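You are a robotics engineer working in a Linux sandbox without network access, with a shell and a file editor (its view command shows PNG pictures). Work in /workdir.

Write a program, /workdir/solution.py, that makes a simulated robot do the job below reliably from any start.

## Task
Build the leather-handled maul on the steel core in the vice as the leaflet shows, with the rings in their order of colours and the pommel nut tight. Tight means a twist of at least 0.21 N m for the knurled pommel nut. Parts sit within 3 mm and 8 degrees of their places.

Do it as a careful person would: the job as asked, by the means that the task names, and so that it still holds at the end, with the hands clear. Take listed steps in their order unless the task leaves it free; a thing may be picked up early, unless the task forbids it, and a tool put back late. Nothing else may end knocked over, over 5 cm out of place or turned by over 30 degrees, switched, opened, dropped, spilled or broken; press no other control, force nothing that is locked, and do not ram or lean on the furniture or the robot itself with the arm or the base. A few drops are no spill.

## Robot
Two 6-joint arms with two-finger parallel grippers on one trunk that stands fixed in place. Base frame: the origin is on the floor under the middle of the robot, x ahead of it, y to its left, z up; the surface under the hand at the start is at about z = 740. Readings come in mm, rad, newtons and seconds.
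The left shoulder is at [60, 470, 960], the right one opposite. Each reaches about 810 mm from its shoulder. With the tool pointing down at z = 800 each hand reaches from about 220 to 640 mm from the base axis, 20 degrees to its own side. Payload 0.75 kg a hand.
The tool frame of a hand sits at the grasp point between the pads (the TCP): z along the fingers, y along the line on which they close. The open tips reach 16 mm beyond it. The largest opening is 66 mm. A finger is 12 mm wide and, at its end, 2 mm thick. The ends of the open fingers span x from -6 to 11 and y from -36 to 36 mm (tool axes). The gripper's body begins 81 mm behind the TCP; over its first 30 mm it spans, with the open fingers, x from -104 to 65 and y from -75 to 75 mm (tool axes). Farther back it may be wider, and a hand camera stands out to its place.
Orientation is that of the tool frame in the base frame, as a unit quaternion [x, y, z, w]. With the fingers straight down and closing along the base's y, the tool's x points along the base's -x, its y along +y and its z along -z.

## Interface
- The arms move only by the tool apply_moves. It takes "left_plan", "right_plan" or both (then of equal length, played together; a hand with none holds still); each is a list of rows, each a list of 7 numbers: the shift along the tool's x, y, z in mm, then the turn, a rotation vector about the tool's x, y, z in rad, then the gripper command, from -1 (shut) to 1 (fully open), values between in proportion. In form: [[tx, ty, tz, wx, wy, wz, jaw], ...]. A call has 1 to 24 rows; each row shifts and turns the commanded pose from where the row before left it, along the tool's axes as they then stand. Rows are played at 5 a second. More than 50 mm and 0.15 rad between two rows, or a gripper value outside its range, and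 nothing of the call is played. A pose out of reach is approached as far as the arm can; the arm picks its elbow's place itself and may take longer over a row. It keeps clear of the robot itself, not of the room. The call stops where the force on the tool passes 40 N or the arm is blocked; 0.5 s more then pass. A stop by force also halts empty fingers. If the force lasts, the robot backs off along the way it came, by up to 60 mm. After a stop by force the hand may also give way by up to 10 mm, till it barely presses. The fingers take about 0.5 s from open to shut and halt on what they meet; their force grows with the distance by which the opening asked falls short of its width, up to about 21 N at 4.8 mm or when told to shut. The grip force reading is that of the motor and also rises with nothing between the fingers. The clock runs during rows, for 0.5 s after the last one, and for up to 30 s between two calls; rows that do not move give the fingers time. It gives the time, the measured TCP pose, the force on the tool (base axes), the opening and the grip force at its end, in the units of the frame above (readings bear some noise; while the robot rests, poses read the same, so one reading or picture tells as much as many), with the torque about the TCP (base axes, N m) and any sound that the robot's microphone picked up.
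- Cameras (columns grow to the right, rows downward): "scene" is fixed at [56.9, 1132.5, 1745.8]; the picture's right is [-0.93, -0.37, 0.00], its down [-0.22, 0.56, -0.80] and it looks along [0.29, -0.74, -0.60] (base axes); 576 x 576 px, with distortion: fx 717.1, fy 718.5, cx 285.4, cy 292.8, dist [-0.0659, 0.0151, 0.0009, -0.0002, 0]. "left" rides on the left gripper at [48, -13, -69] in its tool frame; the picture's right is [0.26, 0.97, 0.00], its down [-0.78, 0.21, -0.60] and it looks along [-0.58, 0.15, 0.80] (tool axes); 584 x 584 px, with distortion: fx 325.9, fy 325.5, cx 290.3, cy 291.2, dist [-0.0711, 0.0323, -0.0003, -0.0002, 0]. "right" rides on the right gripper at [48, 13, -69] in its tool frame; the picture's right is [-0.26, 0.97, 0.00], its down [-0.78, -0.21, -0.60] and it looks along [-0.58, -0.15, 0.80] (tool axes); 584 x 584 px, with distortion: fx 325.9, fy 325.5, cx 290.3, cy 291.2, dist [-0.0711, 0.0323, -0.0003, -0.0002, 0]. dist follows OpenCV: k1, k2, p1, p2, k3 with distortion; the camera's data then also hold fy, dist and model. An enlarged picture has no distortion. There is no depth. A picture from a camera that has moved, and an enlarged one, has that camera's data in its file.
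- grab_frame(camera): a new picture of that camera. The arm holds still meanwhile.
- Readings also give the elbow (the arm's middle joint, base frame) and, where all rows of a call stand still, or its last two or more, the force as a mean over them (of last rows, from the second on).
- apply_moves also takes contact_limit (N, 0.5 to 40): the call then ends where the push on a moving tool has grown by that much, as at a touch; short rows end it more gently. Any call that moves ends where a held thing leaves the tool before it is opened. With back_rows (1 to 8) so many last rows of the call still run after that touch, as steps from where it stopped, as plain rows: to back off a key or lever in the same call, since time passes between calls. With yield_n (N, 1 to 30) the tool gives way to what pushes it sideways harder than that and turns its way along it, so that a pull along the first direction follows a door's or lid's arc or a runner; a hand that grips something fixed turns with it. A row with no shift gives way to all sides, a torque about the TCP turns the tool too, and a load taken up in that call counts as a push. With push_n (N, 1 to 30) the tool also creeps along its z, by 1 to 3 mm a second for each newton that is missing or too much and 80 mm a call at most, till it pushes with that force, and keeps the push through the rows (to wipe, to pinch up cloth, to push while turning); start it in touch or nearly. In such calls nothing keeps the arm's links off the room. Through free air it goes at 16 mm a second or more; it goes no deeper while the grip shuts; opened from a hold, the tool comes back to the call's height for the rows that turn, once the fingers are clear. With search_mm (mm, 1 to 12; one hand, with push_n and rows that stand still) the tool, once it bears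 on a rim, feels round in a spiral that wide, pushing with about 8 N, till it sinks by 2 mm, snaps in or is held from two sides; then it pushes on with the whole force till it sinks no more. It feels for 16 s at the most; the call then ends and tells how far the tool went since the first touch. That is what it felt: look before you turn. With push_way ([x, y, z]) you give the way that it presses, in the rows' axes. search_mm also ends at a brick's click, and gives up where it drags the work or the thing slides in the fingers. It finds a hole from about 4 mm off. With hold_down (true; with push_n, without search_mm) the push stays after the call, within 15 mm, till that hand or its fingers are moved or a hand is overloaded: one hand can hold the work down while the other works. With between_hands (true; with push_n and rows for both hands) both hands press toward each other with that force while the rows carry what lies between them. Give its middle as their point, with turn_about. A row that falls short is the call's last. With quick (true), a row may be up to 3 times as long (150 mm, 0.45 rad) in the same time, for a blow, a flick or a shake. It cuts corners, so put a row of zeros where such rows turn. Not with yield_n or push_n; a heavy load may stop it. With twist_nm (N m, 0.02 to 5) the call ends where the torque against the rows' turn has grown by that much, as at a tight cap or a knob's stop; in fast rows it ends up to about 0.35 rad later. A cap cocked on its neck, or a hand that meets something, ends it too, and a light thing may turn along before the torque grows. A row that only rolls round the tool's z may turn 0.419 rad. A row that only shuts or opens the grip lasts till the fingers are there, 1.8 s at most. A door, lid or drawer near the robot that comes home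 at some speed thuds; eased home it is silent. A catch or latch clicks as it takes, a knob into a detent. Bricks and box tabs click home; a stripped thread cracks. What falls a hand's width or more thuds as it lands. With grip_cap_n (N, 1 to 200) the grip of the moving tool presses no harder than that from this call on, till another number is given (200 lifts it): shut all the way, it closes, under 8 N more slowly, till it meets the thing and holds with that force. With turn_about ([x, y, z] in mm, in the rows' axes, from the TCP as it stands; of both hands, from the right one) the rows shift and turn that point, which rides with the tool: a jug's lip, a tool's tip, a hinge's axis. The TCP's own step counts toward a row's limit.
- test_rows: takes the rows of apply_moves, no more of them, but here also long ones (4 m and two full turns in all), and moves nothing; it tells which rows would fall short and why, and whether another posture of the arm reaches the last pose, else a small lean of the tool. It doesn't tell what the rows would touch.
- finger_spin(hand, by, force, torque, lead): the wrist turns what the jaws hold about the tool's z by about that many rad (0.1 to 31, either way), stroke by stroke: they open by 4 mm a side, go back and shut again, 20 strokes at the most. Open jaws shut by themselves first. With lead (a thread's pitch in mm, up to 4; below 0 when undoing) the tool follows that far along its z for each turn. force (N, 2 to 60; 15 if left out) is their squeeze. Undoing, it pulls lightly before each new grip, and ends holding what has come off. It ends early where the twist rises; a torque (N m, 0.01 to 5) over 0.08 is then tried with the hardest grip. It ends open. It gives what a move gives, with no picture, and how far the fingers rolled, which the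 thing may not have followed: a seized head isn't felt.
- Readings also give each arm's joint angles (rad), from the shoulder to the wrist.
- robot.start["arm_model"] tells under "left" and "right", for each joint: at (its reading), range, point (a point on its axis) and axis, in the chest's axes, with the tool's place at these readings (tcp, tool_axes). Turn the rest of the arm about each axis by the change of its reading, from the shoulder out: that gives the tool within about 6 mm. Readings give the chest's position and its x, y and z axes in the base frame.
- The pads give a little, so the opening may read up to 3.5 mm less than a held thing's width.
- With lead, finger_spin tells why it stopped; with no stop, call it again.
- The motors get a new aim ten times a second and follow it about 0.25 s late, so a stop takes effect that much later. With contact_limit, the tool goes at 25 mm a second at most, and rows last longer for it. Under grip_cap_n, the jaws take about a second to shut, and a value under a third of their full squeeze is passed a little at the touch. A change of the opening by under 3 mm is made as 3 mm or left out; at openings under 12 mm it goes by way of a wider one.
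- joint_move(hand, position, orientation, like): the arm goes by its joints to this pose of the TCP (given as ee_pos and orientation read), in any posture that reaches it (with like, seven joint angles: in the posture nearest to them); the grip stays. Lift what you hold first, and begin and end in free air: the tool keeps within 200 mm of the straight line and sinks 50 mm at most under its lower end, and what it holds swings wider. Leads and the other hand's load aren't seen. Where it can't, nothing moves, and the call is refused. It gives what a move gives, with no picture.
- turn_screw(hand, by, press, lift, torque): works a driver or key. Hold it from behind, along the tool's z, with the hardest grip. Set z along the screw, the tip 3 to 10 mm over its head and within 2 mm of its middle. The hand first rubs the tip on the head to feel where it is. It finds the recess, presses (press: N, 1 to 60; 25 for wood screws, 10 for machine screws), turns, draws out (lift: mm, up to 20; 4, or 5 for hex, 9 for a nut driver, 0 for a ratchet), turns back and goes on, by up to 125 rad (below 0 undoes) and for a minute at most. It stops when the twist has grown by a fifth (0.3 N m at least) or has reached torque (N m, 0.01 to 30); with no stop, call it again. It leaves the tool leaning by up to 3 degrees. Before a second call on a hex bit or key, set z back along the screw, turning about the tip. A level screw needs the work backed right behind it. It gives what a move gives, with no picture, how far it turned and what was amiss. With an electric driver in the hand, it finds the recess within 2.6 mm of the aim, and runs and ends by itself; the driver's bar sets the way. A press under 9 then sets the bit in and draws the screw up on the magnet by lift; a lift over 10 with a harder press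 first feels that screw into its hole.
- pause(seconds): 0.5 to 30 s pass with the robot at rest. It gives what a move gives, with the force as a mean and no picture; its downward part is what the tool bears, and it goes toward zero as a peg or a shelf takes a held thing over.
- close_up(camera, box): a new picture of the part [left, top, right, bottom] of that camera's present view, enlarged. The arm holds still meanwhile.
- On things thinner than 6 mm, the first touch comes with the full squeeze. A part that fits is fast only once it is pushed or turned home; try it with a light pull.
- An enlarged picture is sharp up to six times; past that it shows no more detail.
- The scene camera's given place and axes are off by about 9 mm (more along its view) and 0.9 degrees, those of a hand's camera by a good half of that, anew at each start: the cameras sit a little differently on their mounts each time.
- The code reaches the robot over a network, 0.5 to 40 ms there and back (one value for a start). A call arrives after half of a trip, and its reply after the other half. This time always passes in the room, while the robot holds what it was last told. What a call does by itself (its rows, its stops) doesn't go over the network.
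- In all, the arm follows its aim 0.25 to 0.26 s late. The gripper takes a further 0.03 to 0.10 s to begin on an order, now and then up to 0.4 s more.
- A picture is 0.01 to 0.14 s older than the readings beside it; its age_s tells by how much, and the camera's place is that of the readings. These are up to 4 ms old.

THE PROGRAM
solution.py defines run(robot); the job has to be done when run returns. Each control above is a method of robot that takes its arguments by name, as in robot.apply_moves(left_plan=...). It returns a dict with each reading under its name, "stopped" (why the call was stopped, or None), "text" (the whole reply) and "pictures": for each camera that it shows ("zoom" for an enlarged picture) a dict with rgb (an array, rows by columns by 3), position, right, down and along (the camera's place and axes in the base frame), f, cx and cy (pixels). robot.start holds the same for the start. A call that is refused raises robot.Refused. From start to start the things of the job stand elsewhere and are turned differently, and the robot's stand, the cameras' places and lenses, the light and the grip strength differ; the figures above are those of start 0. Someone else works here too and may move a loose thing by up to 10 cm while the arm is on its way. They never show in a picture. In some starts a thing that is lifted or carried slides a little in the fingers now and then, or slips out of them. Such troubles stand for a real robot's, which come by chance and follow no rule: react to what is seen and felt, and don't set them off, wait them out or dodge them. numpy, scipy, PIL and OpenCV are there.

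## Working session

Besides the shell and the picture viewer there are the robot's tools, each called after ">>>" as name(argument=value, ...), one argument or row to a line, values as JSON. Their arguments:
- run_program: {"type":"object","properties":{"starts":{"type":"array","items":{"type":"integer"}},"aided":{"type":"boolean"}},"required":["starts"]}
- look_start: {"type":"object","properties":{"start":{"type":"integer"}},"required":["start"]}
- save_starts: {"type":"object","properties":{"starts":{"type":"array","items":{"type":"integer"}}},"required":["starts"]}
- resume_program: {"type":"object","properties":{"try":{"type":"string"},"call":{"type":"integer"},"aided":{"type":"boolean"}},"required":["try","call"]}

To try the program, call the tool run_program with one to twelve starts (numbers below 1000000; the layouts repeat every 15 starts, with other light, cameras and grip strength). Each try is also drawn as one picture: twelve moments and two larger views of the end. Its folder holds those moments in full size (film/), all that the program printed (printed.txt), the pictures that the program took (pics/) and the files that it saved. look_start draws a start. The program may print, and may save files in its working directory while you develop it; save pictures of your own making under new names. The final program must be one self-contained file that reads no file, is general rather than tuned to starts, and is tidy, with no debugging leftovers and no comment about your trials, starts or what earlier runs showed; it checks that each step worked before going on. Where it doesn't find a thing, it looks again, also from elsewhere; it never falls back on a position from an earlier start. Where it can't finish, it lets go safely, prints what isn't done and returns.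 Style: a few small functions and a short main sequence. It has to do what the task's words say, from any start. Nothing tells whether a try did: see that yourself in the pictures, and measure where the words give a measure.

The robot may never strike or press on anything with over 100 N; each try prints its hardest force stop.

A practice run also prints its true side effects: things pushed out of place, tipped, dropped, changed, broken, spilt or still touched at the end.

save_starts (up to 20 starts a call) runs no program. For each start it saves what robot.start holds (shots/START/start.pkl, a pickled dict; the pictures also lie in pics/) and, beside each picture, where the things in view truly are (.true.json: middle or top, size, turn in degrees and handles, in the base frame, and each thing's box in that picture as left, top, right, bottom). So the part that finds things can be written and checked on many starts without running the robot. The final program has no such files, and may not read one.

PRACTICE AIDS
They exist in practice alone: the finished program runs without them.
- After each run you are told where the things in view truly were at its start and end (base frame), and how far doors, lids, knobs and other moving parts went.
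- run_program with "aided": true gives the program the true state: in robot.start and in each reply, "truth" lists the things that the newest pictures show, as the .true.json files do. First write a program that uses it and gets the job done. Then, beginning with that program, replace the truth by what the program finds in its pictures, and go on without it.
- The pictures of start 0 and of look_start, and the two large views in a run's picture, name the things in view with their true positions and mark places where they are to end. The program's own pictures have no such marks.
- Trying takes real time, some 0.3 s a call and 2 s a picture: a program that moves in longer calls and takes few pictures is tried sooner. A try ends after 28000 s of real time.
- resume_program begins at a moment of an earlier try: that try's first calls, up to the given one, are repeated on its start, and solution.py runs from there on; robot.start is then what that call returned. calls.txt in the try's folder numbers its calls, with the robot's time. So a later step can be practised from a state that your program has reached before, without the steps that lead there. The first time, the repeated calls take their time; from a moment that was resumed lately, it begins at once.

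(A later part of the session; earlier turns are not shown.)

```bash
cd /workdir && sed -n 420,860p solution.py
```

```text
        joints = solve(frame(camera_axes(picture) @ self.mount[:3, :3].T, self.read_pose()[:3, 3]))
        return View(picture, self, joints)

    def close_look(self, point, radius):
        """An enlarged picture of all within that distance of the point."""
        whole = View(self.robot.start["pictures"][self.side], self, self.joints())
        half = min(radius * whole.scale(point), len(whole.rgb) / 2)
        middle = np.clip(whole.pixels(point), half, len(whole.rgb) - half)
        return self.look(np.r_[middle - half, middle + half])

    def send(self, rows, **options):
        """Plays rows of shifts and turns. False where the robot stopped on the way."""
        for first in range(0, len(rows), 24):
            plan = [[*map(float, row), self.jaw] for row in rows[first:first + 24]]
            self.reply = self.robot.apply_moves(**{self.side + "_plan": plan}, **options)
            if self.reply["stopped"]:
                self.way, self.ahead = np.zeros((2, 6))
                return False
        return True

    def move(self, postures, step=35.0, **options):
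        """Goes through these joint readings, leading each joint by its sag and friction."""
        before = self.joints()
        commands = [before + self.ahead]
        for posture in postures:
            expect(posture is not None, f"the {self.side} hand cannot reach there")
            self.way = np.where(abs(posture - before) > 0.002, np.sign(posture - before), self.way)
            self.ahead = lead(posture, self.way)
            goal = posture + self.ahead
            eighths = rows_through(np.linspace(commands[-1], goal, 9)).reshape(8, 2, 3)
            shift, angle = 8 * np.linalg.norm(eighths, axis=2).max(0)
            count = int(max(shift / step, angle / 0.125, abs(goal - commands[-1]).max() / 0.18)) + 1
            commands += list(np.linspace(commands[-1], goal, count + 1)[1:])
            before = posture
        return self.send(rows_through(commands + commands[-1:] * 3), **options)

    def glide(self, tool, step=20.0):
        """Goes to that pose along a straight line."""
        postures = straight(self, [frame(tool[:3, :3], self.tool()[:3, 3]), tool], 15)
        expect(postures, f"the {self.side} hand cannot reach there")
        return self.move(postures[1:], step)

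    def settle(self, tool, tolerance):
        """Shifts the hand till the fingertips are about at their place in that pose, easing off what they bear on."""
        for _ in range(6):
            miss = apply(tool, PINCH) - apply(self.tool(), PINCH)
            if self.read("ft_force")[2] > 6:
                miss[2] = tolerance
            posture = self.joints_for(moved(self.tool(), 0.9 * miss))
            if posture is None or np.linalg.norm(miss) < tolerance or not self.move([posture]):
                return

    def feel_down(self, width):
        """Presses gently straight down and feels round in a spiral that wide, till the load sinks no more."""
        self.send(np.zeros((3, 6)), push_n=5, search_mm=width, push_way=(-self.tool()[2, :3]).tolist())

    def twist(self, point, angle, **options):
        """Turns the tool clockwise about the upright through the point, sinking as the thread does."""
        tool = moved(self.tool(), -point)
        postures = [self.joints_for(frame(turn(-share * UP), point - share * PITCH / (2 * np.pi) * UP) @ tool)
                    for share in np.linspace(0, angle, int(angle / 0.11) + 2)[1:]]
        return self.move(list(takewhile(lambda posture: posture is not None, postures)), **options)

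    def twist_felt(self, point, angle):
        """Turns the tool on by a small angle and gives the torque against it about that upright, in N m."""
        self.twist(point, angle)
        return (self.read("moment") + np.cross(self.tool()[:3, 3] - point, self.read("ft_force")) / 1000)[2]

    def grip(self, opening):
        self.jaw = float(np.clip(2 * opening / WIDEST - 1, -1, 1))
        self.send(np.zeros((3, 6)))

    def holds(self, shape):
        return self.jaw == -1 and -4.5 < self.read("finger_gap") - 2 * shape.radius < 2


# ---------------------------------------------------------------- survey

# Postures of the left arm (mirrored for the right), high over the bench and unlike each other.
PARK = np.array([0.0, -0.5, 1.7, 0.0, 1.6, 0.0])
SURVEY = np.array([[-0.5, -0.6, 1.8, 0.0, 1.45, 0.0], [-1.0, 0.5, 1.0, -0.25, 2.05, -0.55],
                   [-1.35, 0.3, 1.2, 0.4, 1.3, -0.9], [-1.2, 0.7, 0.55, 0.0, 1.9, -0.5],
                   [-0.85, 0.8, 0.6, 0.65, 1.5, 2.0], [-0.45, 0.6, 0.6, 0.4, 2.05, 1.45],
                   [-0.2, 0.8, 0.55, -0.7, 2.0, -1.35], [0.0, 0.5, 1.1, -0.65, 1.3, -1.85],
                   [-0.25, 0.55, 0.95, -0.5, 1.45, 1.15], [0.55, -0.4, 1.75, -0.7, 1.85, 1.6]])
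OUTWARD = np.array([[0.25, -0.3, 1.75, 0.0, 1.75, -1.1], [0.2, 0.5, 0.95, 0.0, 1.75, -1.8],
                    [0.2, 0.15, 1.25, 0.0, 1.9, -1.4]])


class Part:
    """A part with its frame, the sightings that frame rests on, and how it sits in the hand that holds it."""

    def __init__(self, kind, pose, sightings=()):
        self.kind, self.shape, self.pose, self.sightings = kind, SHAPES[kind], pose, list(sightings)
        self.arm = self.grasp = self.first_grasp = None

    @property
    def foot(self):
        return self.pose[:3, 3]

    def stands(self):
        return self.pose[2, 2] > 0.98

    def in_hand(self):
        """The frame of the part while it is held."""
        return self.arm.tool() @ self.grasp


def foot_of(sighting):
    height = SHAPES[sighting.kind].height
    return sighting.view.on_plane(sighting.flat[None], BENCH + height)[0] - height * UP


def gather(sightings, kind, gate):
    """The places where most pictures agree on a part of that kind, as many as the leaflet has."""
    pool, parts = [sighting for sighting in sightings if sighting.kind == kind], []
    while pool and len(parts) < LEAFLET.count(kind):
        feet = np.array([foot_of(sighting) for sighting in pool])
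        near = np.linalg.norm(feet[:, None] - feet, axis=2) < gate
        group = near[(near @ [sighting.score - 0.3 for sighting in pool]).argmax()]
        parts.append(Part(kind, upright(np.median(feet[group], axis=0)), compress(pool, group)))
        pool = list(compress(pool, np.linalg.norm(feet - parts[-1].foot, axis=1) > max(gate, 25)))
    return parts


def adjust(arms, parts, slack):
    """Fits the errors of both arms and the parts' places to all sightings; slack is in pixels."""
    pairs = [(number, sighting) for number, part in enumerate(parts) for sighting in part.sightings]
    numbers = np.array([number for number, _ in pairs])
    owners = np.array([arms.index(sighting.view.arm) for _, sighting in pairs])
    joints = np.array([sighting.view.joints for _, sighting in pairs])
    flats = np.array([sighting.flat for _, sighting in pairs])
    weights = np.array([[60 if sighting.kind == "nut" else 326] for _, sighting in pairs])
    heights = [BENCH + part.shape.height for part in parts]

    def misses(values):
        cameras = np.zeros((len(pairs), 4, 4))
        for index, (arm, errors) in enumerate(zip(arms, values[:36].reshape(2, -1))):
            arm.errors = errors * DOUBT
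            cameras[owners == index] = arm.camera(joints[owners == index])
        tops = np.c_[values[36:].reshape(-1, 2), heights][numbers]
        local = np.einsum("nij,ni->nj", cameras[:, :3, :3], tops - cameras[:, :3, 3])
        return np.r_[((local[:, :2] / local[:, 2:] - flats) * weights).ravel() / slack, values[:36] / 2]

    start = np.concatenate([arm.errors / DOUBT for arm in arms] + [part.foot[:2] for part in parts])
    values = least_squares(misses, start, loss="cauchy", x_scale="jac", max_nfev=25, ftol=1e-5).x
    left_over = misses(values)[:-36] * slack
    for part, place in zip(parts, values[36:].reshape(-1, 2)):
        part.pose = upright(np.r_[place, BENCH])
    return np.linalg.norm(left_over.reshape(-1, 2), axis=1)


def calibrate(arms, views):
    """Finds the parts and the arms' errors together, beginning with the parts that are one of a kind."""
    sightings = [sighting for view in views for sighting in find_parts(view)]
    expect(len({sighting.kind for sighting in sightings}) > 5, "too few of the parts are in sight")
    for gate, slack, most in ((150, 20, 1), (60, 5, 1), (30, 2, 2), (12, 0.6, 2)):
        parts = [part for kind in SHAPES if LEAFLET.count(kind) <= most for part in gather(sightings, kind, gate)]
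        misses = adjust(arms, parts, slack)
        for view in views:
            view.locate()
    expect(np.median(misses) < 1.0, "the pictures do not agree")
    return parts


def shaft_outline(side, depths=range(4, 190, 8)):
    """The core's two sides (x away from the camera) at depths under its top, that far outside their true edge."""
    return np.array([[0, way * (CORE_RADIUS + side), -depth] for way in (-1, 1) for depth in depths])


def tip_outline(side):
    """The same for the whole outline of its threaded tip."""
    return np.r_[shaft_outline(side, np.linspace(2, THREAD_LENGTH - 1, 10)),
                 circle(CORE_RADIUS - 0.6 + side, side / 2 - 0.3, 10, -1.2, 1.2),
                 circle(CORE_RADIUS + side / 2, -THREAD_LENGTH - side, 6, 2.2, 4.1)]


def core_score(views, edges, blur):
    """A function that tells how well these edges fit the pictures for each of some places of the core's top."""
    def score(tips):
        sides = [max(0.8 / view.scale(tips[0]), blur) for view in views]
        return np.mean([view.contrast(facing(view, tips, edges(-side)), facing(view, tips, edges(side))).mean(1)
                        for view, side in zip(views, sides)], axis=0)
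    return score


def find_core(views):
    """The middle of the core's top: over the green vice, where the edges of shaft and tip fit all pictures."""
    grid = lattice(range(250, 700, 4), range(-400, 400, 4), BENCH + 20)[:, :, 0]
    green = cv2.blur(np.nan_to_num([view.sample(view.colours()["green"], grid) for view in views]).mean(0), (21, 33))
    expect(green.max() > 0.08, "the vice is not in sight")
    tip = np.r_[grid[np.unravel_index(green.argmax(), green.shape)][:2], CORE_TOP]
    tip = best_near(core_score(views, shaft_outline, 1.0), tip, [24, 24, 0], 1, 25)[0]
    score = core_score(views, tip_outline, 0.3)
    tip, fit = best_near(score, tip, [2.5, 2.5, 4], 3)
    expect(fit > 1.25 * np.median(score(tip + circle(9, 0, 12))), "the core is not in sight")
    return tip


def survey(arms, variant):
    """Pictures of the bench from both hands. Each variant has views of its own; later ones take in its far ends."""
    views, changes = [], np.sin(variant * np.arange(7, 1, -1)) * [0.04, 0.04, 0.04, 0.04, 0.04, 0.4]
    for arm in arms:
        for posture in (SURVEY if variant < 3 else np.r_[SURVEY, OUTWARD]) + changes:
            arm.move([posture * [arm.sign, 1, 1, arm.sign, 1, arm.sign]])
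            views.append(arm.look())
        arm.move([PARK])
    return views


# ---------------------------------------------------------------- finding a part that has gone astray

MARK = 120  # the value of a marked pixel


def marked(view, shape, known):
    """The picture with a fourth layer that marks the part's colour, except on wider things and on the known parts."""
    mask, width = view.colours()[shape.colour], int(2.2 * shape.radius * view.focal[0] / (view.origin[2] - BENCH))
    mask *= 1 - cv2.dilate(cv2.erode(mask, np.ones((width, width))), np.ones((width + 12, width + 12)))
    for part in known:
        rims = view.pixels(apply(part.pose, body(part.shape) * [1.1, 1.1, 1]))
        cv2.fillConvexPoly(mask, cv2.convexHull(np.int32(rims.round())), 0)
    view = copy(view)
    view.rgb = np.dstack([view.rgb, np.uint8(MARK * mask)])
    return view


def share_marked(views, points):
    """In what share of the pictures each point is marked."""
    seen = np.array([view.sample(view.rgb[..., 3], points) for view in views]) / MARK
    return np.nansum(seen, axis=0) / (np.isfinite(seen).sum(0) + 0.1 * len(views))


def filled(views, shape, pose):
    """How much of a part in that pose is marked."""
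    return share_marked(views, apply(pose, 0.7 * body(shape, 8) + 0.15 * shape.height * UP)).mean()


def clearest(views, shape, pose):
    """The few pictures in which a marked thing in about that pose stands out best."""
    around = apply(pose, circle(shape.radius + 20, shape.hold))
    worth = np.array([(filled([view], shape, pose) - share_marked([view], around).mean())
                      * view.scale(pose[:3, 3]) ** 0.5 for view in views])
    return [views[index] for index in (-worth).argsort()[:np.clip(sum(worth > 0.6 * worth.max()), 4, 7)]]


def on_free_bench(places, tip):
    """True for places between the robot's stand and the leaflets that are not among the other kit."""
    x, y = places[..., 0], places[..., 1]
    return (x > STAND_FRONT - 15) & (x < LEAFLET_FRONT - 35) & ((y > tip[1] - 358) | (x < tip[0] - 75))


def marked_spots(views, shape, tip):
    """The likeliest places on the bench of a marked thing of the part's size."""
    grid = lattice(np.arange(STAND_FRONT - 25, LEAFLET_FRONT, 5), tip[1] + np.arange(-900, 540, 5),
                   BENCH + np.arange(4, 60, 6))
    size, places = shape.radius / 10, grid[:, :, 0] - 4 * UP
    votes = gaussian_filter(share_marked(views, grid) ** 2, [size, size, 1]).max(2)
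    votes -= gaussian_filter(votes, 3 * size)
    x, y, _ = (places - tip).transpose(2, 0, 1)
    votes[~on_free_bench(places, tip) | (np.hypot(x, y) < 20)] = 0
    on_vice = (abs(x) < 45) & (abs(y) < 70)
    votes[on_vice] /= 2  # the vice has bright and dark bits of its own
    places[on_vice] += 12 * UP
    spots = []
    while votes.max() > 0.015 and len(spots) < 5:
        spots.append(places[np.unravel_index(votes.argmax(), votes.shape)])
        votes[np.linalg.norm(places - spots[-1], axis=-1) < 2 * shape.radius] = 0
    return spots


def ways_to_lie(shape, spot):
    """The poses of a part that lies or leans on the bench at that spot, or lies on something there."""
    leans = [(lean, lift) for lean in range(0, 91 if shape.reversible else 181, 30) for lift in (0, 12, 24, 36)
             if not lift or lean % 90 == 0]
    return np.array([moved(resting(shape, turn(np.radians(lean) * way)), spot + lift * UP)
                     for lean, lift in leans for way in circle(1, 0, 16 if lean % 180 else 1)])


def fit_any(views, shape, poses):
    """The best fit from any of these poses, each of which may be some way off. Level poses are favoured."""
    def level(poses):
        return abs(poses[..., 2, 2]) > 0.999

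    def score(poses, blur):
        return sum(outline_score(view, shape, poses, blur) for view in views) * (1 + 0.1 * level(poses))

    for blur, kept in ((shape.radius / 5, 40), (shape.radius / 8, 12), (1.0, 3)):
        tries = upright(np.r_[circle(0, 0, 1), circle(blur, 0, 6), circle(2 * blur, 0, 12)][:, None]) @ poses
        scores = score(tries.reshape(-1, 4, 4), blur).reshape(len(tries), -1)
        poses = tries[scores.argmax(0), np.arange(len(poses))][scores.max(0).argsort()[-kept:]]
    poses = np.array([fit_outline(views, shape, pose, [3, 3, 3] + [8 * ~level(pose)] * 2, [0.5]) for pose in poses])
    return poses[score(poses, 0.25).argmax()]


def find_anyhow(views, shape, known, tip, seat):
    """The pose of a part that lies in any way on the bench or sits on the core; None where it is not seen."""
    views = [marked(view, shape, known) for view in views]
    on_core = [np.array([seat]), upright(tip - np.outer([4, THREAD_LENGTH], UP))]
    best, most = None, 1.7
    for poses in [ways_to_lie(shape, spot) for spot in marked_spots(views, shape, tip)] + on_core:
        chosen = clearest(views, shape, poses[0])
        pose = fit_any(chosen, shape, poses)
        there, middle = distinctness(chosen, shape, pose), apply(pose, shape.height / 2 * UP)
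        if there > most and filled(views, shape, pose) > 0.2 and on_free_bench(middle, tip):
            best, most = pose, there
    if best is not None and best[2, 2] > 0.98:
        return upright(np.r_[best[:2, 3], BENCH if best[2, 3] < BENCH + 4 else best[2, 3]])
    return best


# ---------------------------------------------------------------- planning

CRUISE = CORE_TOP + 45  # the lowest point of hand and load travels this high
# Boxes as (x, y, z) from and to. A finger's y counts from its inner face.
FINGER_BOXES = np.array([[-5, 0, 6, 11, 6, 16], [-13, 0, -12, 15, 14, 6], [-25, 0, -40, 21, 25, -12],
                         [-31, 0, -80, 28, 28, -40]], float)
BODY_BOXES = np.array([[-38, -76, -110, 30, 76, -79], [18, -26, -97, 65, 26, -70], [-102, -23, -125, -78, 23, -93],
                       [-112, -23, -135, -38, 23, -106], [-42, -32, -230, 25, 32, -110]], float)
FOREARM_BOXES = np.array([[-32, -32, -330, 32, 32, 25]], float)
CORNERS = np.array([[x, y, z] for x in (0, 3) for y in (1, 4) for z in (2, 5)])


def obstacles(tip, parts):
    """Points on all that the arm must keep off: the core, the stand's edges, the vice, the other kit and the parts."""
    foot = np.r_[tip[:2], BENCH]
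    points = [foot + circle(CORE_RADIUS, height, 4) for height in np.linspace(40, tip[2] - BENCH, 14)]
    points.append(lattice(STAND_FRONT, range(-600, 601, 12), [STAND_BOTTOM, STAND_TOP]).reshape(-1, 3))
    for x_from, x_to, y_from, y_to, height in ((-40, 40, -65, 65, 12), (-25, 25, -40, 40, 36), (-25, 25, -68, -62, 30),
                                               (-65, 145, -440, -362, 18), (-60, -30, -900, -440, 18)):
        xs, ys = (np.linspace(a, b, int((b - a) / 16) + 2) for a, b in ((x_from, x_to), (y_from, y_to)))
        points.append(foot + [[x, y, height] for x in xs for y in ys])
    for part in parts:
        heights = np.linspace(0, part.shape.height, 2 + int(part.shape.height / 25))
        points += [apply(part.pose, circle(part.shape.radius, height, 10)) for height in heights]
    return np.concatenate(points)


def clearance(arm, postures, opening, points, load=None):
    """The room that hand, forearm and load have in each posture: from the points, bench, leaflets and robot's stand."""
    _, wrists, tools = arm.frames(np.array(postures))
    finger = FINGER_BOXES + np.tile([0, opening / 2, 0], 2)
    hand = np.r_[finger, finger[:, [0, 4, 2, 3, 1, 5]] * np.tile([1, -1, 1], 2), BODY_BOXES]
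    solids = [(tools, hand), (wrists, FOREARM_BOXES)]
    if load is not None:
        radius, height = load.shape.radius, load.shape.height
        solids.append((tools @ load.grasp, np.array([[-radius, -radius, 0, radius, radius, height]])))
    lowest = apply(tools, hand[:, CORNERS].reshape(-1, 3))[..., 2].reshape(len(tools), -1, 8).min(2) - BENCH
    room = np.where(lowest.min(1) > -2.5, lowest[:, -len(BODY_BOXES):].min(1), lowest.min(1))
    for poses, boxes in solids:
        x, _, z = apply(poses, boxes[:, CORNERS].reshape(-1, 3)).T
        to_stand = np.max([x - STAND_FRONT, z - STAND_TOP, STAND_BOTTOM - z], axis=0)
        room = np.min([room, *to_stand, *(LEAFLET_FRONT + 0.4 * (z - BENCH) - x)], axis=0)
        local = apply(np.linalg.inv(poses), points)
        near = ((local > boxes[:, :3].min(0) - 30) & (local < boxes[:, 3:].max(0) + 30)).all(2)
        local = local[near][:, None]
        np.minimum.at(room, near.nonzero()[0], np.maximum(boxes[:, :3] - local, local - boxes[:, 3:]).max(2).min(1))
    return room


def grasp_at(height, tilt, short=0.0):
    """The frame of an upright part as seen from the tool, with the fingertips that high and that short of its axis."""
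    axes = turn([0, np.pi - tilt, 0])
    return np.linalg.inv(frame(axes, [-short * np.sign(tilt), 0, height] - axes @ PINCH))


def holding(pose, spin, grasp):
    """The tool pose in which a part held that way has this frame, turned so far about its axis."""
    return pose @ frame(turn(spin * UP)) @ np.linalg.inv(grasp)


def bearing(arm, point):
    return np.arctan2(*(point - arm.shoulder)[1::-1])


def straight(arm, poses, step=25.0):
    """Postures along straight lines through poses of like orientation; None where the arm cannot follow."""
    path = [poses[0]]
    for start, end in zip(poses, poses[1:]):
        path += list(np.linspace(start, end, int(np.linalg.norm(end - start) / step) + 2)[1:])
    postures = []
    for pose in path:
        postures.append(arm.joints_for(pose))
        if postures[-1] is None or abs(postures[-1] - postures[-2:][0]).max() > 0.8:
            return None
    return postures


def climb(arm, posture, height):
    """Postures that take the fingertips straight up to that height, drawn in toward the shoulder where need be."""
    tool, postures = arm.tool(posture), [posture]
    inward, rise = unit((arm.shoulder - tool[:3, 3]) * [1, 1, 0]), max(0, height - apply(tool, PINCH)[2])
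    for lift in np.linspace(0, rise, int(rise / 35) + 2)[1:]:
        above = (arm.joints_for(moved(tool, lift * UP + pull * inward)) for pull in range(0, 101, 10))
        nearby = (joints for joints in above if joints is not None and abs(joints - postures[-1]).max() < 0.8)
        postures.append(next(nearby, postures[-1] - [0, 0.07, 0, 0, 0, 0]))
    return postures[1:]


def route(arm, start, goal, opening, points, load=None):
    """The postures to pass for a short way with room to spare."""
    hang = 0 if load is None else load.shape.hold + load.shape.radius / 2
    up, down = climb(arm, start, CRUISE + hang), climb(arm, goal, CRUISE + hang)[::-1]
    best, least = None, np.inf
    for stops in ([], up, down, up + down, up + [PARK] + down, up[:3] + [PARK] + down):
        way = [start, *stops, goal]
        postures = np.concatenate([np.linspace(a, b, int(abs(a - b) @ [35, 35, 25, 10, 10, 5]) + 2)[1:]
                                   for a, b in zip(way, way[1:])])
        heights = apply(arm.tool(postures), PINCH)[:, 2] - BENCH
        room = np.minimum(clearance(arm, postures, opening, points, load), heights - 15)
        cost = np.sum(np.maximum(0, 24 - room) ** 3) + 5 * len(postures)
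        if cost < least:
            best, least = way[1:], cost
        if room.min() > 22:
            break
    return best


Approach = namedtuple("Approach", "cost arm grasp goal hover")


def approach(arm, pose, grasp, lift, back, opening, points):
    """The best way round to hold a part in that pose, coming from a place so much higher and farther back."""
    goals = [holding(pose, spin, grasp) for spin in np.radians(range(0, 360, 10))]
    efforts = [abs(wrap(heading(goal) - bearing(arm, pose[:3, 3]))) + 3 * abs(goal[2, 1]) for goal in goals]
    best = None
    for effort, goal in sorted(zip(efforts, goals), key=lambda option: option[0]):
        if best and best.cost < effort:
            break
        hover = moved(goal, lift * UP - back * goal[:3, 2])
        postures = goal[2, 2] < -0.3 and abs(goal[2, 1]) < 0.83 and straight(arm, [goal, hover])
        if not postures or np.min(postures, 0)[4] < 0.25 or np.abs(postures).max() > 2.75:
            continue
        room = clearance(arm, postures + climb(arm, postures[-1], CRUISE), opening, points).min()
        strain = np.maximum(0, np.r_[0.5 - np.min(postures, 0)[[2, 4]], np.max(postures, 0)[1] - 1.3])
        cost = effort + max(0, 12 - room) ** 2 / 15 + 5 * strain.sum()
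        if room > 1 and (not best or cost < best.cost):
            best = Approach(cost, arm, grasp, goal, hover)
    return best
```

```bash
cd /workdir && sed -n 860,1295p solution.py
```

```text
def picks(arms, part, tilts, points, short=0.0):
    """The ways to take hold of a part with the fingers at these tilts to its axis."""
    shape, poses = part.shape, [part.pose]
    if shape.reversible and not part.stands():
        poses.append(part.pose @ frame(turn([0, np.pi, 0]), shape.height * UP))
    ways = (approach(arm, pose, grasp_at(shape.hold, tilt, short), 35, 45, shape.opening, points)
            for arm, pose, tilt in product(arms, poses, tilts))
    return [way for way in ways if way]


def cheapest(ways):
    return min(filter(None, ways), key=lambda way: way.cost, default=None)


def sweep(arm, foot, grasp):
    """The first heading and the angle of the widest clockwise stroke round that foot that the arm makes with ease."""
    def easy(spin):
        joints = arm.joints_for(holding(upright(foot), spin, grasp))
        return joints is not None and joints[2] > 0.45 and 0.45 < joints[4] < HIGHEST[4] - 0.1

    middle, offsets = bearing(arm, foot), np.radians(range(5, 56, 5))
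    left, right = (max(takewhile(lambda offset: easy(middle + way * offset), offsets), default=0) for way in (1, -1))
    return middle + left, left + right


# ---------------------------------------------------------------- the job

TILTS = np.radians([20, 30, 40, 46, 50])  # of the fingers to a part that is to go on the core
ANY_TILTS = np.radians(np.arange(-175, 180, 10))
LEANS = np.radians(sorted(range(-180, 181, 12), key=abs))  # of a part that is set down
TURNING, TURNING_GAP = grasp_at(11.5, np.radians(28)), 48
SEATED, TIGHT, AMPLE = 0.2, 0.24, 0.3  # N m: the nut has met its seat; 0.21 with a margin; no more is needed


class Job:
    """The parts that are loose, held and on the core, and the steps that take them from one to the other."""

    def __init__(self, robot):
        self.arms = [Arm(robot, side) for side in ("left", "right")]
        self.loose, self.held, self.stack = [], None, []
        self.views, self.marks, self.tip = [], [], None  # the survey's pictures and parts, and the core's top
        self.examined = []  # the parts that have been checked for getting hemmed in

    def seat(self, number=None):
        """The frame that the leaflet's part of that number, or else the next one, has in the maul."""
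        below = LEAFLET[:len(self.stack) if number is None else number]
        return upright(np.r_[self.tip[:2], COLLAR_TOP + sum(SHAPES[kind].height for kind in below)])

    def points(self, without=None):
        return obstacles(self.tip, [part for part in self.loose + self.stack if part is not without])

    def on_core(self, pose):
        return np.linalg.norm(pose[:2, 3] - self.tip[:2]) < 7 and pose[2, 3] < self.tip[2] + 1

    # ------------------------------------------------------------ looking

    def get_bearings(self, variant):
        """Finds the parts and the core, and with them how far the arms' readings are off."""
        for arm in self.arms[::-1]:
            arm.move([PARK])
            arm.errors = np.zeros(len(DOUBT))
        self.views = survey(self.arms, variant)
        self.marks = calibrate(self.arms, self.views)
        self.loose, self.tip = list(self.marks), find_core(self.views)

    def find_missing(self, variant):
        """Looks all over for the parts that are not accounted for."""
        missing = Counter(LEAFLET) - Counter(part.kind for part in self.loose + self.stack)
        if not missing:
            return
        for arm in self.arms:
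            self.park(arm)
        views = survey(self.arms, variant)
        for kind in missing.elements():
            alike = [part for part in self.stack if part.shape.colour == SHAPES[kind].colour]
            pose = find_anyhow(views, SHAPES[kind], self.loose + alike, self.tip, self.seat())
            if pose is not None:
                self.loose.append(Part(kind, pose))

    def see(self, arm, shape, pose, reach):
        """Looks closely for a part in about that pose. Gives the picture, the pose, and whether the part is there."""
        view = arm.close_look(apply(pose, shape.height / 2 * UP), np.hypot(shape.radius, shape.height / 2) + 21)
        pose = fit_outline([view], shape, pose, reach)
        return view, pose, distinctness([view], shape, pose)

    def sight(self, arm, part):
        """Places a loose part from close by. One that has not moved since the survey refines the calibration."""
        view, pose, there = self.see(arm, part.shape, part.pose, [7, 7, 0, 0, 0] if part.stands() else [3, 3, 3, 2, 2])
        if there < DISTINCT:
            self.loose.remove(part)
            raise Trouble(f"the {part.kind} is not where it was")
        if part.sightings and np.linalg.norm(pose[:3, 3] - part.foot) < 4:
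            part.sightings.append(Sighting(view, "close", 1.0, view.ray(apply(pose, part.shape.height * UP))))
            adjust(self.arms, self.marks, 0.6)
            for seen in self.views + [view]:
                seen.locate()
            self.tip = best_near(core_score(self.views, tip_outline, 0.3), self.tip, [1.5, 1.5, 1.5], 3)[0]
            return fit_outline([view], part.shape, part.pose, [3, 3, 0, 0, 0])
        return pose

    def check_grasp(self):
        """Sees how the held part sits in the fingers now. True where it has kept its place in them."""
        part = self.held
        expect(part.arm.holds(part.shape), f"the {part.kind} has left the fingers")
        before, reach = part.in_hand(), [6, 1.5, 6, 0, 9]
        view, pose, _ = self.see(part.arm, part.shape, before, reach)
        if np.linalg.norm(part.grasp[:3, 3] - part.first_grasp[:3, 3]) > 4:
            poses = np.array([pose, fit_outline([view], part.shape, part.arm.tool() @ part.first_grasp, reach)])
            pose = poses[outline_score(view, part.shape, poses, 0.25).argmax()]
        change = np.linalg.inv(before) @ pose
        part.grasp = part.grasp @ (change if abs(change[0, 2]) > 0.04 else upright(change[:3, 3]))
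        return np.linalg.norm(change[:3, 3]) < 4 and abs(change[0, 2]) < 0.07

    def confirm(self, arm, kind):
        """Counts the part as built in once it is seen on its seat."""
        _, pose, there = self.see(arm, SHAPES[kind], self.seat(), [1.5, 1.5, 6, 0, 0])
        expect(there > DISTINCT and abs(pose[2, 3] - self.seat()[2, 3]) < 3.5, f"the {kind} is not on its seat")
        self.stack.append(Part(kind, self.seat()))

    # ------------------------------------------------------------ planning

    def way_onto_core(self, arm, part, grasp):
        if part.kind == "nut":
            first, angle = sweep(arm, self.tip, grasp)
            goal = holding(upright(self.tip), first, grasp)
            hover = moved(goal, 25 * UP)
            if angle < 1 or arm.joints_for(hover) is None:
                return None
            return Approach(2 - angle + abs(grasp[0, 2] - TURNING[0, 2]), arm, grasp, goal, hover)
        pose = moved(self.seat(), 12 * UP)
        return approach(arm, pose, grasp, self.tip[2] + 25 - pose[2, 3], 0, part.shape.opening,
                        obstacles(self.tip, [other for other in self.loose if other is not part]))

    def direct_pick(self, part):
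        """The best way to pick a part such that it can go straight on the core, if there is one."""
        ways = picks(self.arms, part, TILTS, self.points(part)) if part.stands() else []
        onward = [self.way_onto_core(way.arm, part, way.grasp) for way in ways]
        return cheapest(way._replace(cost=way.cost + then.cost) for way, then in zip(ways, onward) if then)

    def any_pick(self, part):
        """The best way to pick a part at all, with the fingers as nearly along its axis and as deep as may be."""
        return cheapest(way._replace(cost=way.cost + 6 * max(0, np.arccos(-way.grasp[2, 2]) - 0.75) + short / 2)
                        for short in (0, 0.3 * part.shape.radius)
                        for way in picks(self.arms, part, ANY_TILTS, self.points(part), short))

    def hemmed_in(self, part):
        """True where the parts that go on the core before this one would keep the hands from it."""
        number = len(LEAFLET) - 1 - LEAFLET[::-1].index(part.kind)
        if number == len(self.stack):
            return False
        built = [Part(kind, self.seat(before)) for before, kind in enumerate(LEAFLET[:number])]
        left = [other for other in self.loose if other is not part and other.kind in LEAFLET[number:]]
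        then, now = (cheapest(picks(self.arms, part, TILTS, obstacles(self.tip, others)))
                     for others in (built + left, left))
        return now and (not then or then.cost > max(6, now.cost + 3))

    def free_spots(self, part):
        """Clear places on the bench from where the part could go straight on the core."""
        spots = lattice(range(290, 620, 20), range(-350, 351, 20), BENCH).reshape(-1, 3)
        room = np.linalg.norm(spots[:, None, :2] - self.points()[:, :2], axis=2).min(1) - part.shape.radius
        handy = np.linalg.norm(spots[:, :2] - [340, self.tip[1] / 2], axis=1) - 4 * np.minimum(room, 70)
        chosen = []
        for spot in spots[handy.argsort()][room[handy.argsort()] > 25]:
            if all(np.linalg.norm(spot - other) > 55 for other in chosen):
                chosen.append(spot)
        ways = [self.direct_pick(Part(part.kind, upright(spot))) for spot in chosen[:14]]
        return [spot for spot, way in zip(chosen, ways) if way and way.cost < 4]

    def way_onto_bench(self, part):
        """The way to set a held part down upright, or else as nearly so as the arm can."""
        spots, points = self.free_spots(part) + [np.r_[part.foot[:2], BENCH]], self.points()
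        for lean in LEANS:
            rest = moved(resting(part.shape, turn([0, lean, 0])), 12 * UP * (1 < abs(lean) < 1.3))
            grasp = part.grasp @ np.linalg.inv(rest)
            ways = [approach(part.arm, upright(spot), grasp, 45, 0, part.shape.opening, points) for spot in spots]
            if any(ways):
                return cheapest(ways[:-1]) or ways[-1]
        raise Trouble(f"the {part.kind} cannot be set down as it is held")

    # ------------------------------------------------------------ moving

    def travel(self, arm, posture):
        load = self.held if self.held and self.held.arm is arm else None
        way = route(arm, arm.joints(), posture, float(arm.read("finger_gap")), self.points(), load)
        expect(arm.move(way), f"the {arm.side} hand {arm.reply['stopped']}")

    def park(self, arm):
        if abs(arm.joints() - PARK).max() > 0.1:
            self.travel(arm, PARK)

    def reach(self, way, opening):
        """Parks the other arm and brings the open hand to where that approach begins."""
        self.park(self.arms[1 - self.arms.index(way.arm)])
        way.arm.grip(opening)
        self.travel(way.arm, way.arm.joints_for(way.hover))

    def pick(self, part, way):
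        arm, seen_from_part = way.arm, np.linalg.inv(part.pose) @ way.goal
        self.reach(way, part.shape.opening)
        goal = self.sight(arm, part) @ seen_from_part
        self.loose.remove(part)
        self.held, part.arm, part.grasp = part, arm, way.grasp
        for pose, tolerance in ((moved(goal, 6 * UP), 2.0), (goal, 1.4)):
            expect(arm.glide(pose), f"the hand met something on its way to the {part.kind}")
            arm.settle(pose, tolerance)
        arm.grip(0)
        part.grasp = part.first_grasp = np.linalg.inv(arm.tool()) @ goal @ way.grasp
        part.grasp[1, 3] = 0
        expect(arm.holds(part.shape), f"the fingers did not close on the {part.kind}")
        for pose in (moved(goal, 20 * UP), way.hover):
            expect(arm.glide(pose) and arm.holds(part.shape), f"the {part.kind} did not come up")

    def withdraw(self, arm, opening):
        """Opens the fingers and draws them back."""
        self.held = None
        arm.grip(opening)
        back = moved(arm.tool(), 10 * UP - 45 * arm.tool()[:3, 2])
        if straight(arm, [arm.tool(), back], 15):
            arm.glide(back)

    def set_down(self):
        part, arm = self.held, self.held.arm
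        if self.on_core(part.in_hand()):
            self.lift_off()
        way = self.way_onto_bench(part)
        gap = max(0.5, apply(way.goal @ part.grasp, body(part.shape))[:, 2].min() - BENCH)
        self.travel(arm, arm.joints_for(way.hover))
        self.check_grasp()
        goal = moved(way.hover, (BENCH + gap - apply(way.hover @ part.grasp, body(part.shape))[:, 2].min()) * UP)
        arm.glide(moved(goal, 6 * UP))
        arm.settle(goal, 1.5)
        pose = part.in_hand()
        if pose[2, 2] > 0.97 and arm.holds(part.shape):
            self.loose.append(Part(part.kind, upright(np.r_[pose[:2, 3], BENCH])))
        self.withdraw(arm, part.shape.opening)

    def free_hand(self):
        """Sets down what a hand still holds after a trouble."""
        if self.held and self.held.arm.holds(self.held.shape):
            self.set_down()
        elif self.held:
            self.withdraw(self.held.arm, self.held.shape.opening)

    def move_aside(self, wanted):
        """Stands that part, or else one that is in its way, in a handier place."""
        def distance(part):
            return np.linalg.norm(part.foot - wanted.foot)

        for part in sorted(self.loose, key=distance):
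            way = distance(part) < 130 and self.any_pick(part)
            if way:
                self.pick(part, way)
                return self.set_down()
        self.loose.remove(wanted)
        raise Trouble(f"no hand can get at the {wanted.kind}")

    # ------------------------------------------------------------ assembling

    def depth(self):
        return self.tip[2] - self.held.in_hand()[2, 3]

    def lift_off(self):
        arm = self.held.arm
        arm.glide(moved(arm.tool(), (self.depth() + 22) * UP), 10)

    def set_on_tip(self):
        """Brings the held part over the core and feels it onto the tip."""
        part, arm = self.held, self.held.arm
        for _ in range(3):
            way = self.way_onto_core(arm, part, part.grasp)
            expect(way, f"the {part.kind} cannot go on the core as it is held")
            self.travel(arm, arm.joints_for(way.hover))
            if self.check_grasp():
                break
        above = holding(upright(self.tip + 4 * UP), heading(way.hover), part.grasp)
        expect(arm.glide(above), f"the {part.kind} did not get to the tip")
        arm.settle(above, 1.5)
        arm.feel_down(4)

    def threaded(self):
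        """Feels the held part on past the shoulder under the thread. True where it is seen to be on the core."""
        for _ in range(4):
            if 2.5 < self.depth() < THREAD_LENGTH + 3 and self.held.arm.holds(self.held.shape):
                self.held.arm.feel_down(2.5)
        self.check_grasp()
        pose = self.held.in_hand()
        return self.depth() > THREAD_LENGTH + 2 and pose[2, 2] > 0.99 and self.on_core(pose)

    def slide_on(self):
        part, arm = self.held, self.held.arm
        for _ in range(3):
            self.set_on_tip()
            if self.threaded():
                arm.glide(moved(arm.tool(), (self.seat()[2, 3] + 1.5 - part.in_hand()[2, 3]) * UP), 12)
                if part.in_hand()[2, 3] > self.seat()[2, 3] + 4 and arm.holds(part.shape):
                    arm.feel_down(1.5)
                self.withdraw(arm, part.shape.opening)
                return self.confirm(arm, part.kind)
            self.lift_off()
        raise Trouble(f"the {part.kind} does not go on the core")

    def comes_along(self):
        """Pulls lightly upward. True where the held part follows."""
        arm = self.held.arm
        start = arm.tool()[2, 3]
        for _ in range(12):
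            arm.glide(moved(arm.tool(), 3 * UP))
            if arm.read("ft_force")[2] < -8 or not arm.holds(self.held.shape):
                break
            if arm.tool()[2, 3] > start + 5:
                return True
        return False

    def start_nut(self):
        """Sets the nut on the tip and turns it till a light pull no longer takes it off."""
        part, arm = self.held, self.held.arm
        for _ in range(3):
            self.set_on_tip()
            arm.twist(self.tip, max(1.0, sweep(arm, self.tip, part.grasp)[1]), twist_nm=SEATED)
            if not self.comes_along():
                self.loose.append(Part("nut", upright(self.tip - 3.5 * UP)))
                return self.withdraw(arm, TURNING_GAP)
            self.lift_off()
        raise Trouble("the nut does not take the thread")

    def swing_back(self, arm, foot):
        """Takes the open fingers round the nut to where a stroke begins. Gives the angle of that stroke."""
        first, angle = sweep(arm, foot, TURNING)
        back = wrap(first - heading(arm.tool()))
        arm.move([arm.joints_for(holding(upright(foot + 4 * np.sin(np.pi * share) * UP), first - share * back, TURNING))
                  for share in np.linspace(1, 0, 9)[1:]])
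        arm.settle(holding(upright(foot), first, TURNING), 1.5)
        return angle

    def stroke(self, arm, nut):
        """Grips the nut anew and turns it as far as the arm can. True where it may have met its seat."""
        angle = self.swing_back(arm, nut.foot)
        arm.grip(0)
        expect(arm.holds(nut.shape), "the fingers did not close on the nut")
        before = heading(arm.tool())
        free = arm.twist(nut.foot, angle, twist_nm=SEATED)
        nut.foot[2] = max(nut.foot[2] - wrap(before - heading(arm.tool())) * PITCH / (2 * np.pi), self.seat()[2, 3])
        arm.grip(TURNING_GAP)
        return not free or nut.foot[2] == self.seat()[2, 3]

    def tighten(self, arm, nut):
        """Turns the nut in small steps, since a weak grip rides over its knurls. Gives the greatest twist on it."""
        self.swing_back(arm, nut.foot)
        friction, twist = np.median([arm.twist_felt(nut.foot, 0.07) for _ in range(3)]), 0
        arm.grip(0)
        expect(arm.holds(nut.shape), "the fingers did not close on the nut")
        for _ in range(12):
            twist = max(twist, arm.twist_felt(nut.foot, 0.055) - friction)
            if twist > AMPLE:
                break
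        arm.grip(TURNING_GAP)
        return twist

    def screw_down(self, nut):
        """Runs the nut down the thread and tightens it till the full twist has been felt twice."""
        ends = nut.foot, self.seat()[:3, 3]
        arm = max(self.arms, key=lambda arm: sum(sweep(arm, foot, TURNING)[1] for foot in ends))
        goal = holding(nut.pose, sweep(arm, nut.foot, TURNING)[0], TURNING)
        self.reach(Approach(0, arm, TURNING, goal, moved(goal, 10 * UP - 45 * goal[:3, 2])), TURNING_GAP)
        if self.see(arm, nut.shape, nut.pose, [1.5, 1.5, 4, 0, 0])[2] < DISTINCT:
            self.loose.remove(nut)
            raise Trouble("the nut is not on the core")
        arm.glide(goal)
        twists = [0, 0]
        try:
            for _ in range(50):
                if twists[-1] > SEATED or self.stroke(arm, nut):
                    twists.append(self.tighten(arm, nut))
                if sorted(twists)[-2] > TIGHT or len(twists) > 14:
                    break
        finally:
            self.withdraw(arm, TURNING_GAP)
        expect(sorted(twists)[-2] > TIGHT, "the nut is not tight")
        print(f"The nut took a twist of {max(twists):.2f} N m.")
        self.loose.remove(nut)
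        self.confirm(arm, "nut")

    def advance(self):
        """Does what comes next for the leaflet's next part."""
        for part in [part for part in self.loose if part not in self.examined]:
            self.examined.append(part)
            if self.hemmed_in(part):
                return self.move_aside(part)
        kind = LEAFLET[len(self.stack)]
        parts = [part for part in self.loose if part.kind == kind]
        expect(parts, f"no {kind} is in sight")
        lodged = [part for part in parts if self.on_core(part.pose)]
        if lodged and kind == "nut":
            return self.screw_down(lodged[0])
        if lodged and lodged[0].foot[2] < self.seat()[2, 3] + 3:
            self.loose.remove(lodged[0])
            return self.stack.append(Part(kind, self.seat()))
        choices = [(way, part) for part in lodged or parts if (way := self.direct_pick(part))]
        if not choices:
            return self.move_aside(parts[0])
        way, part = min(choices, key=lambda choice: choice[0].cost)
        self.pick(part, way)
        return self.start_nut() if kind == "nut" else self.slide_on()

    def build(self):
        """Mounts part after part. After a trouble it frees the hand, looks for what is missing and tries again."""
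        tries = 0
        while len(self.stack) < len(LEAFLET) and tries < 12:
            built = len(self.stack)
            try:
                if self.tip is None:
                    self.get_bearings(tries)
                self.free_hand()
                self.find_missing(tries)
                self.advance()
            except Trouble as trouble:
                print(f"Trouble: {trouble}.")
            tries = 0 if len(self.stack) > built else tries + 1

    def stand_clear(self):
        expect(self.tip is not None, "the work was not found")
        self.free_hand()
        for arm in self.arms:
            self.park(arm)


def run(robot):
    job = Job(robot)
    for step in (job.build, job.stand_clear):
        try:
            step()
        except (Trouble, robot.Refused) as trouble:
            print(f"Stopped: {trouble}.")
    undone = LEAFLET[len(job.stack):]
    print(f"Not done: {', '.join(undone)}." if undone else "The maul is built and its nut is tight.")
```

View /workdir/runs/061_start413/film.png

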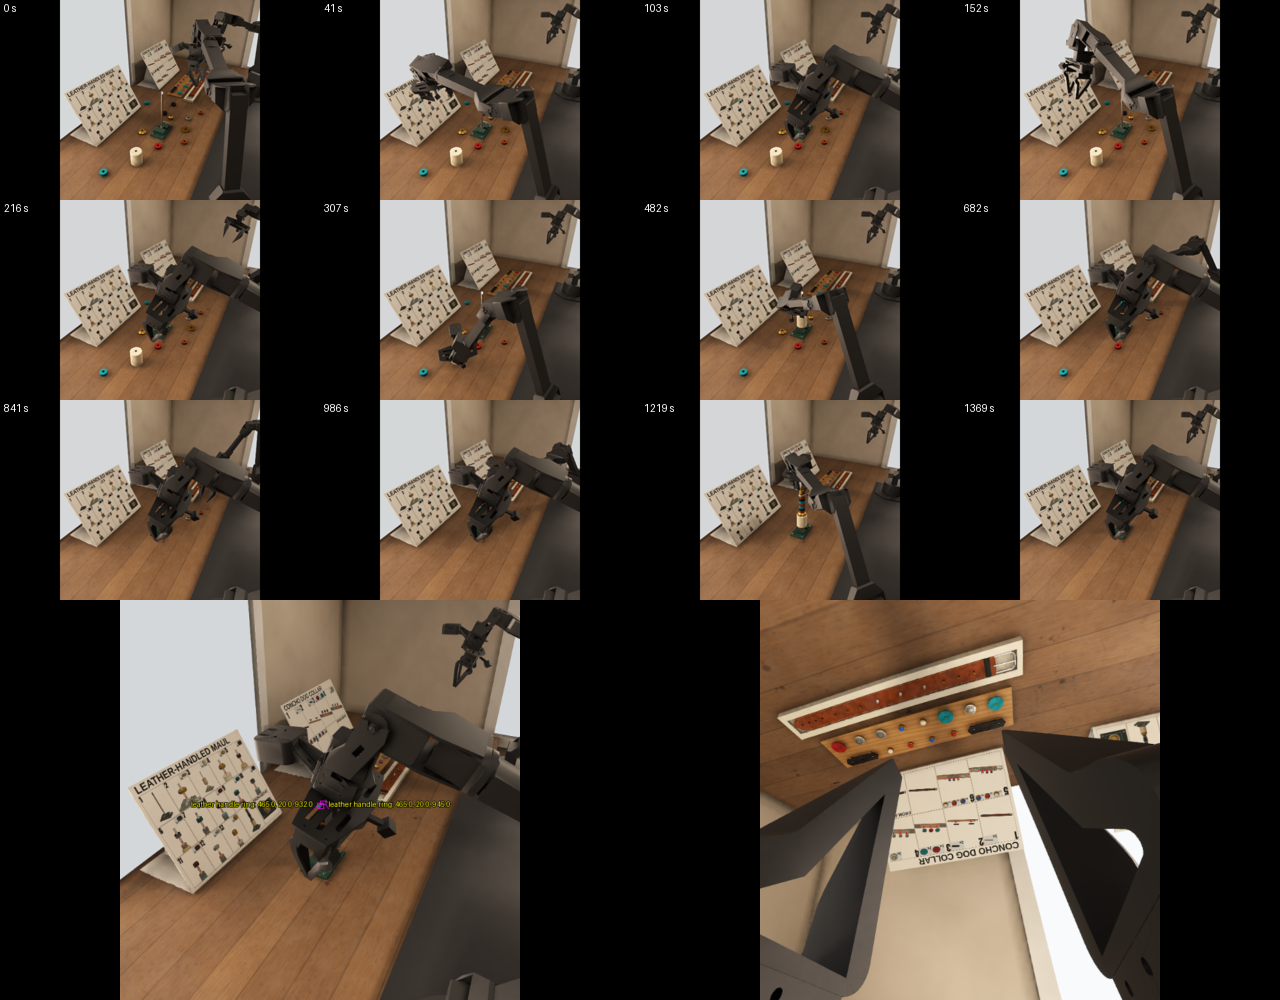

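```bash
cd /workdir && for d in runs/060_start40* runs/061_start41*; do echo "== $d"; cat $d/printed.txt; done; ls runs/061_start413/film; ls runs/061_start413/pics | grep png | tail -4; md5sum solution.py runs/061_start41*/solution.py
```

```text
== runs/060_start405
The nut took a twist of 0.35 N m.
The maul is built and its nut is tight.
== runs/060_start406
The nut took a twist of 0.42 N m.
The maul is built and its nut is tight.
== runs/060_start407
Trouble: the fingers did not close on the black ring.
The nut took a twist of 0.30 N m.
The maul is built and its nut is tight.
== runs/060_start408
Trouble: the fingers did not close on the black ring.
The nut took a twist of 0.32 N m.
The maul is built and its nut is tight.
== runs/060_start409
Trouble: the fingers did not close on the ferrule.
Trouble: the right hand stopped in row 6 (right hand): the held thing left the tool; the commanded pose is now the measured one.
The nut took a twist of 0.29 N m.
The maul is built and its nut is tight.
== runs/061_start410
Trouble: the washer is not where it was.
Trouble: the washer cannot go on the core as it is held.
The nut took a twist of 0.32 N m.
The maul is built and its nut is tight.
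== runs/061_start411
Trouble: the butt ring is not where it was.
The nut took a twist of 0.32 N m.
The maul is built and its nut is tight.
== runs/061_start412
Trouble: the ferrule did not come up.
The nut took a twist of 0.37 N m.
The maul is built and its nut is tight.
== runs/061_start413
Trouble: the right hand stopped in row 7 (right hand): the held thing left the tool; the commanded pose is now the measured one.
Trouble: the left hand stopped in row 13 (left hand): the held thing left the tool; the commanded pose is now the measured one.
The nut took a twist of 0.33 N m.
The maul is built and its nut is tight.
== runs/061_start414
Trouble: the ferrule is not where it was.
Trouble: the ferrule cannot go on the core as it is held.
Trouble: the left hand stopped in row 4 (left hand): the held thing left the tool; the commanded pose is now the measured one.
The nut took a twist of 0.35 N m.
The maul is built and its nut is tight.
00_0s.png
01_41s.png
02_103s.png
03_152s.png
04_216s.png
05_307s.png
06_482s.png
07_682s.png
08_841s.png
09_986s.png
10_1219s.png
11_1369s.png
471_zoom.png
481_zoom.png
506_zoom.png
668_zoom.png
0d898c7f73355df577560ab986bb7925  solution.py
0d898c7f73355df577560ab986bb7925  runs/061_start410/solution.py
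0d898c7f73355df577560ab986bb7925  runs/061_start411/solution.py
0d898c7f73355df577560ab986bb7925  runs/061_start412/solution.py
0d898c7f73355df577560ab986bb7925  runs/061_start413/solution.py
0d898c7f73355df577560ab986bb7925  runs/061_start414/solution.py
```

View /workdir/runs/061_start413/film/10_1219s.png

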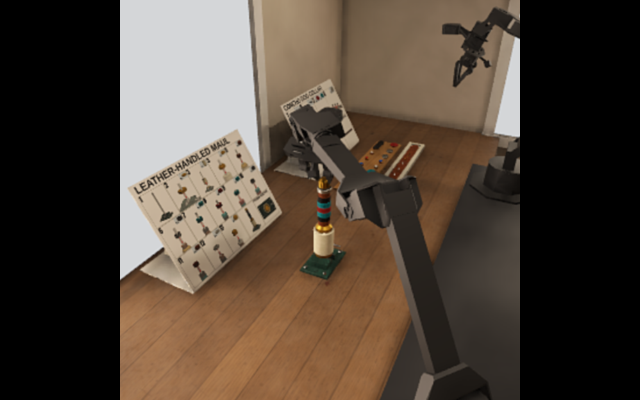

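View /workdir/runs/061_start413/pics/668_zoom.png

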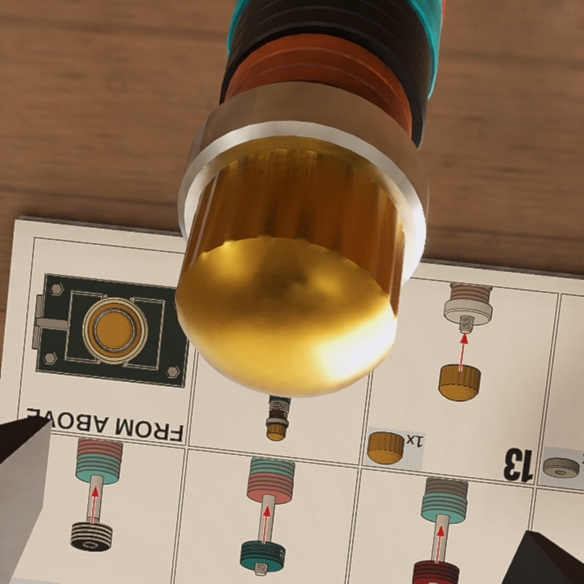

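```bash
cd /workdir && cat runs/059_start40*/printed.txt runs/060_start40*/printed.txt runs/061_start41*/printed.txt | sed -E 's/the (left|right) hand stopped in row [0-9]+ \((left|right) hand\): //' | sort | uniq -c | sort -rn
```

```text
     15 The maul is built and its nut is tight.
      9 Trouble: the held thing left the tool; the commanded pose is now the measured one.
      3 The nut took a twist of 0.32 N m.
      2 Trouble: the nut did not come up.
      2 Trouble: the fingers did not close on the black ring.
      2 The nut took a twist of 0.37 N m.
      2 The nut took a twist of 0.35 N m.
      2 The nut took a twist of 0.34 N m.
      2 The nut took a twist of 0.33 N m.
      1 Trouble: the washer is not where it was.
      1 Trouble: the washer cannot go on the core as it is held.
      1 Trouble: the nut cannot go on the core as it is held.
      1 Trouble: the head is not where it was.
      1 Trouble: the fingers did not close on the ferrule.
      1 Trouble: the ferrule is not where it was.
      1 Trouble: the ferrule did not come up.
      1 Trouble: the ferrule cannot go on the core as it is held.
      1 Trouble: the butt ring is not where it was.
      1 The nut took a twist of 0.42 N m.
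      1 The nut took a twist of 0.39 N m.
      1 The nut took a twist of 0.30 N m.
      1 The nut took a twist of 0.29 N m.
```

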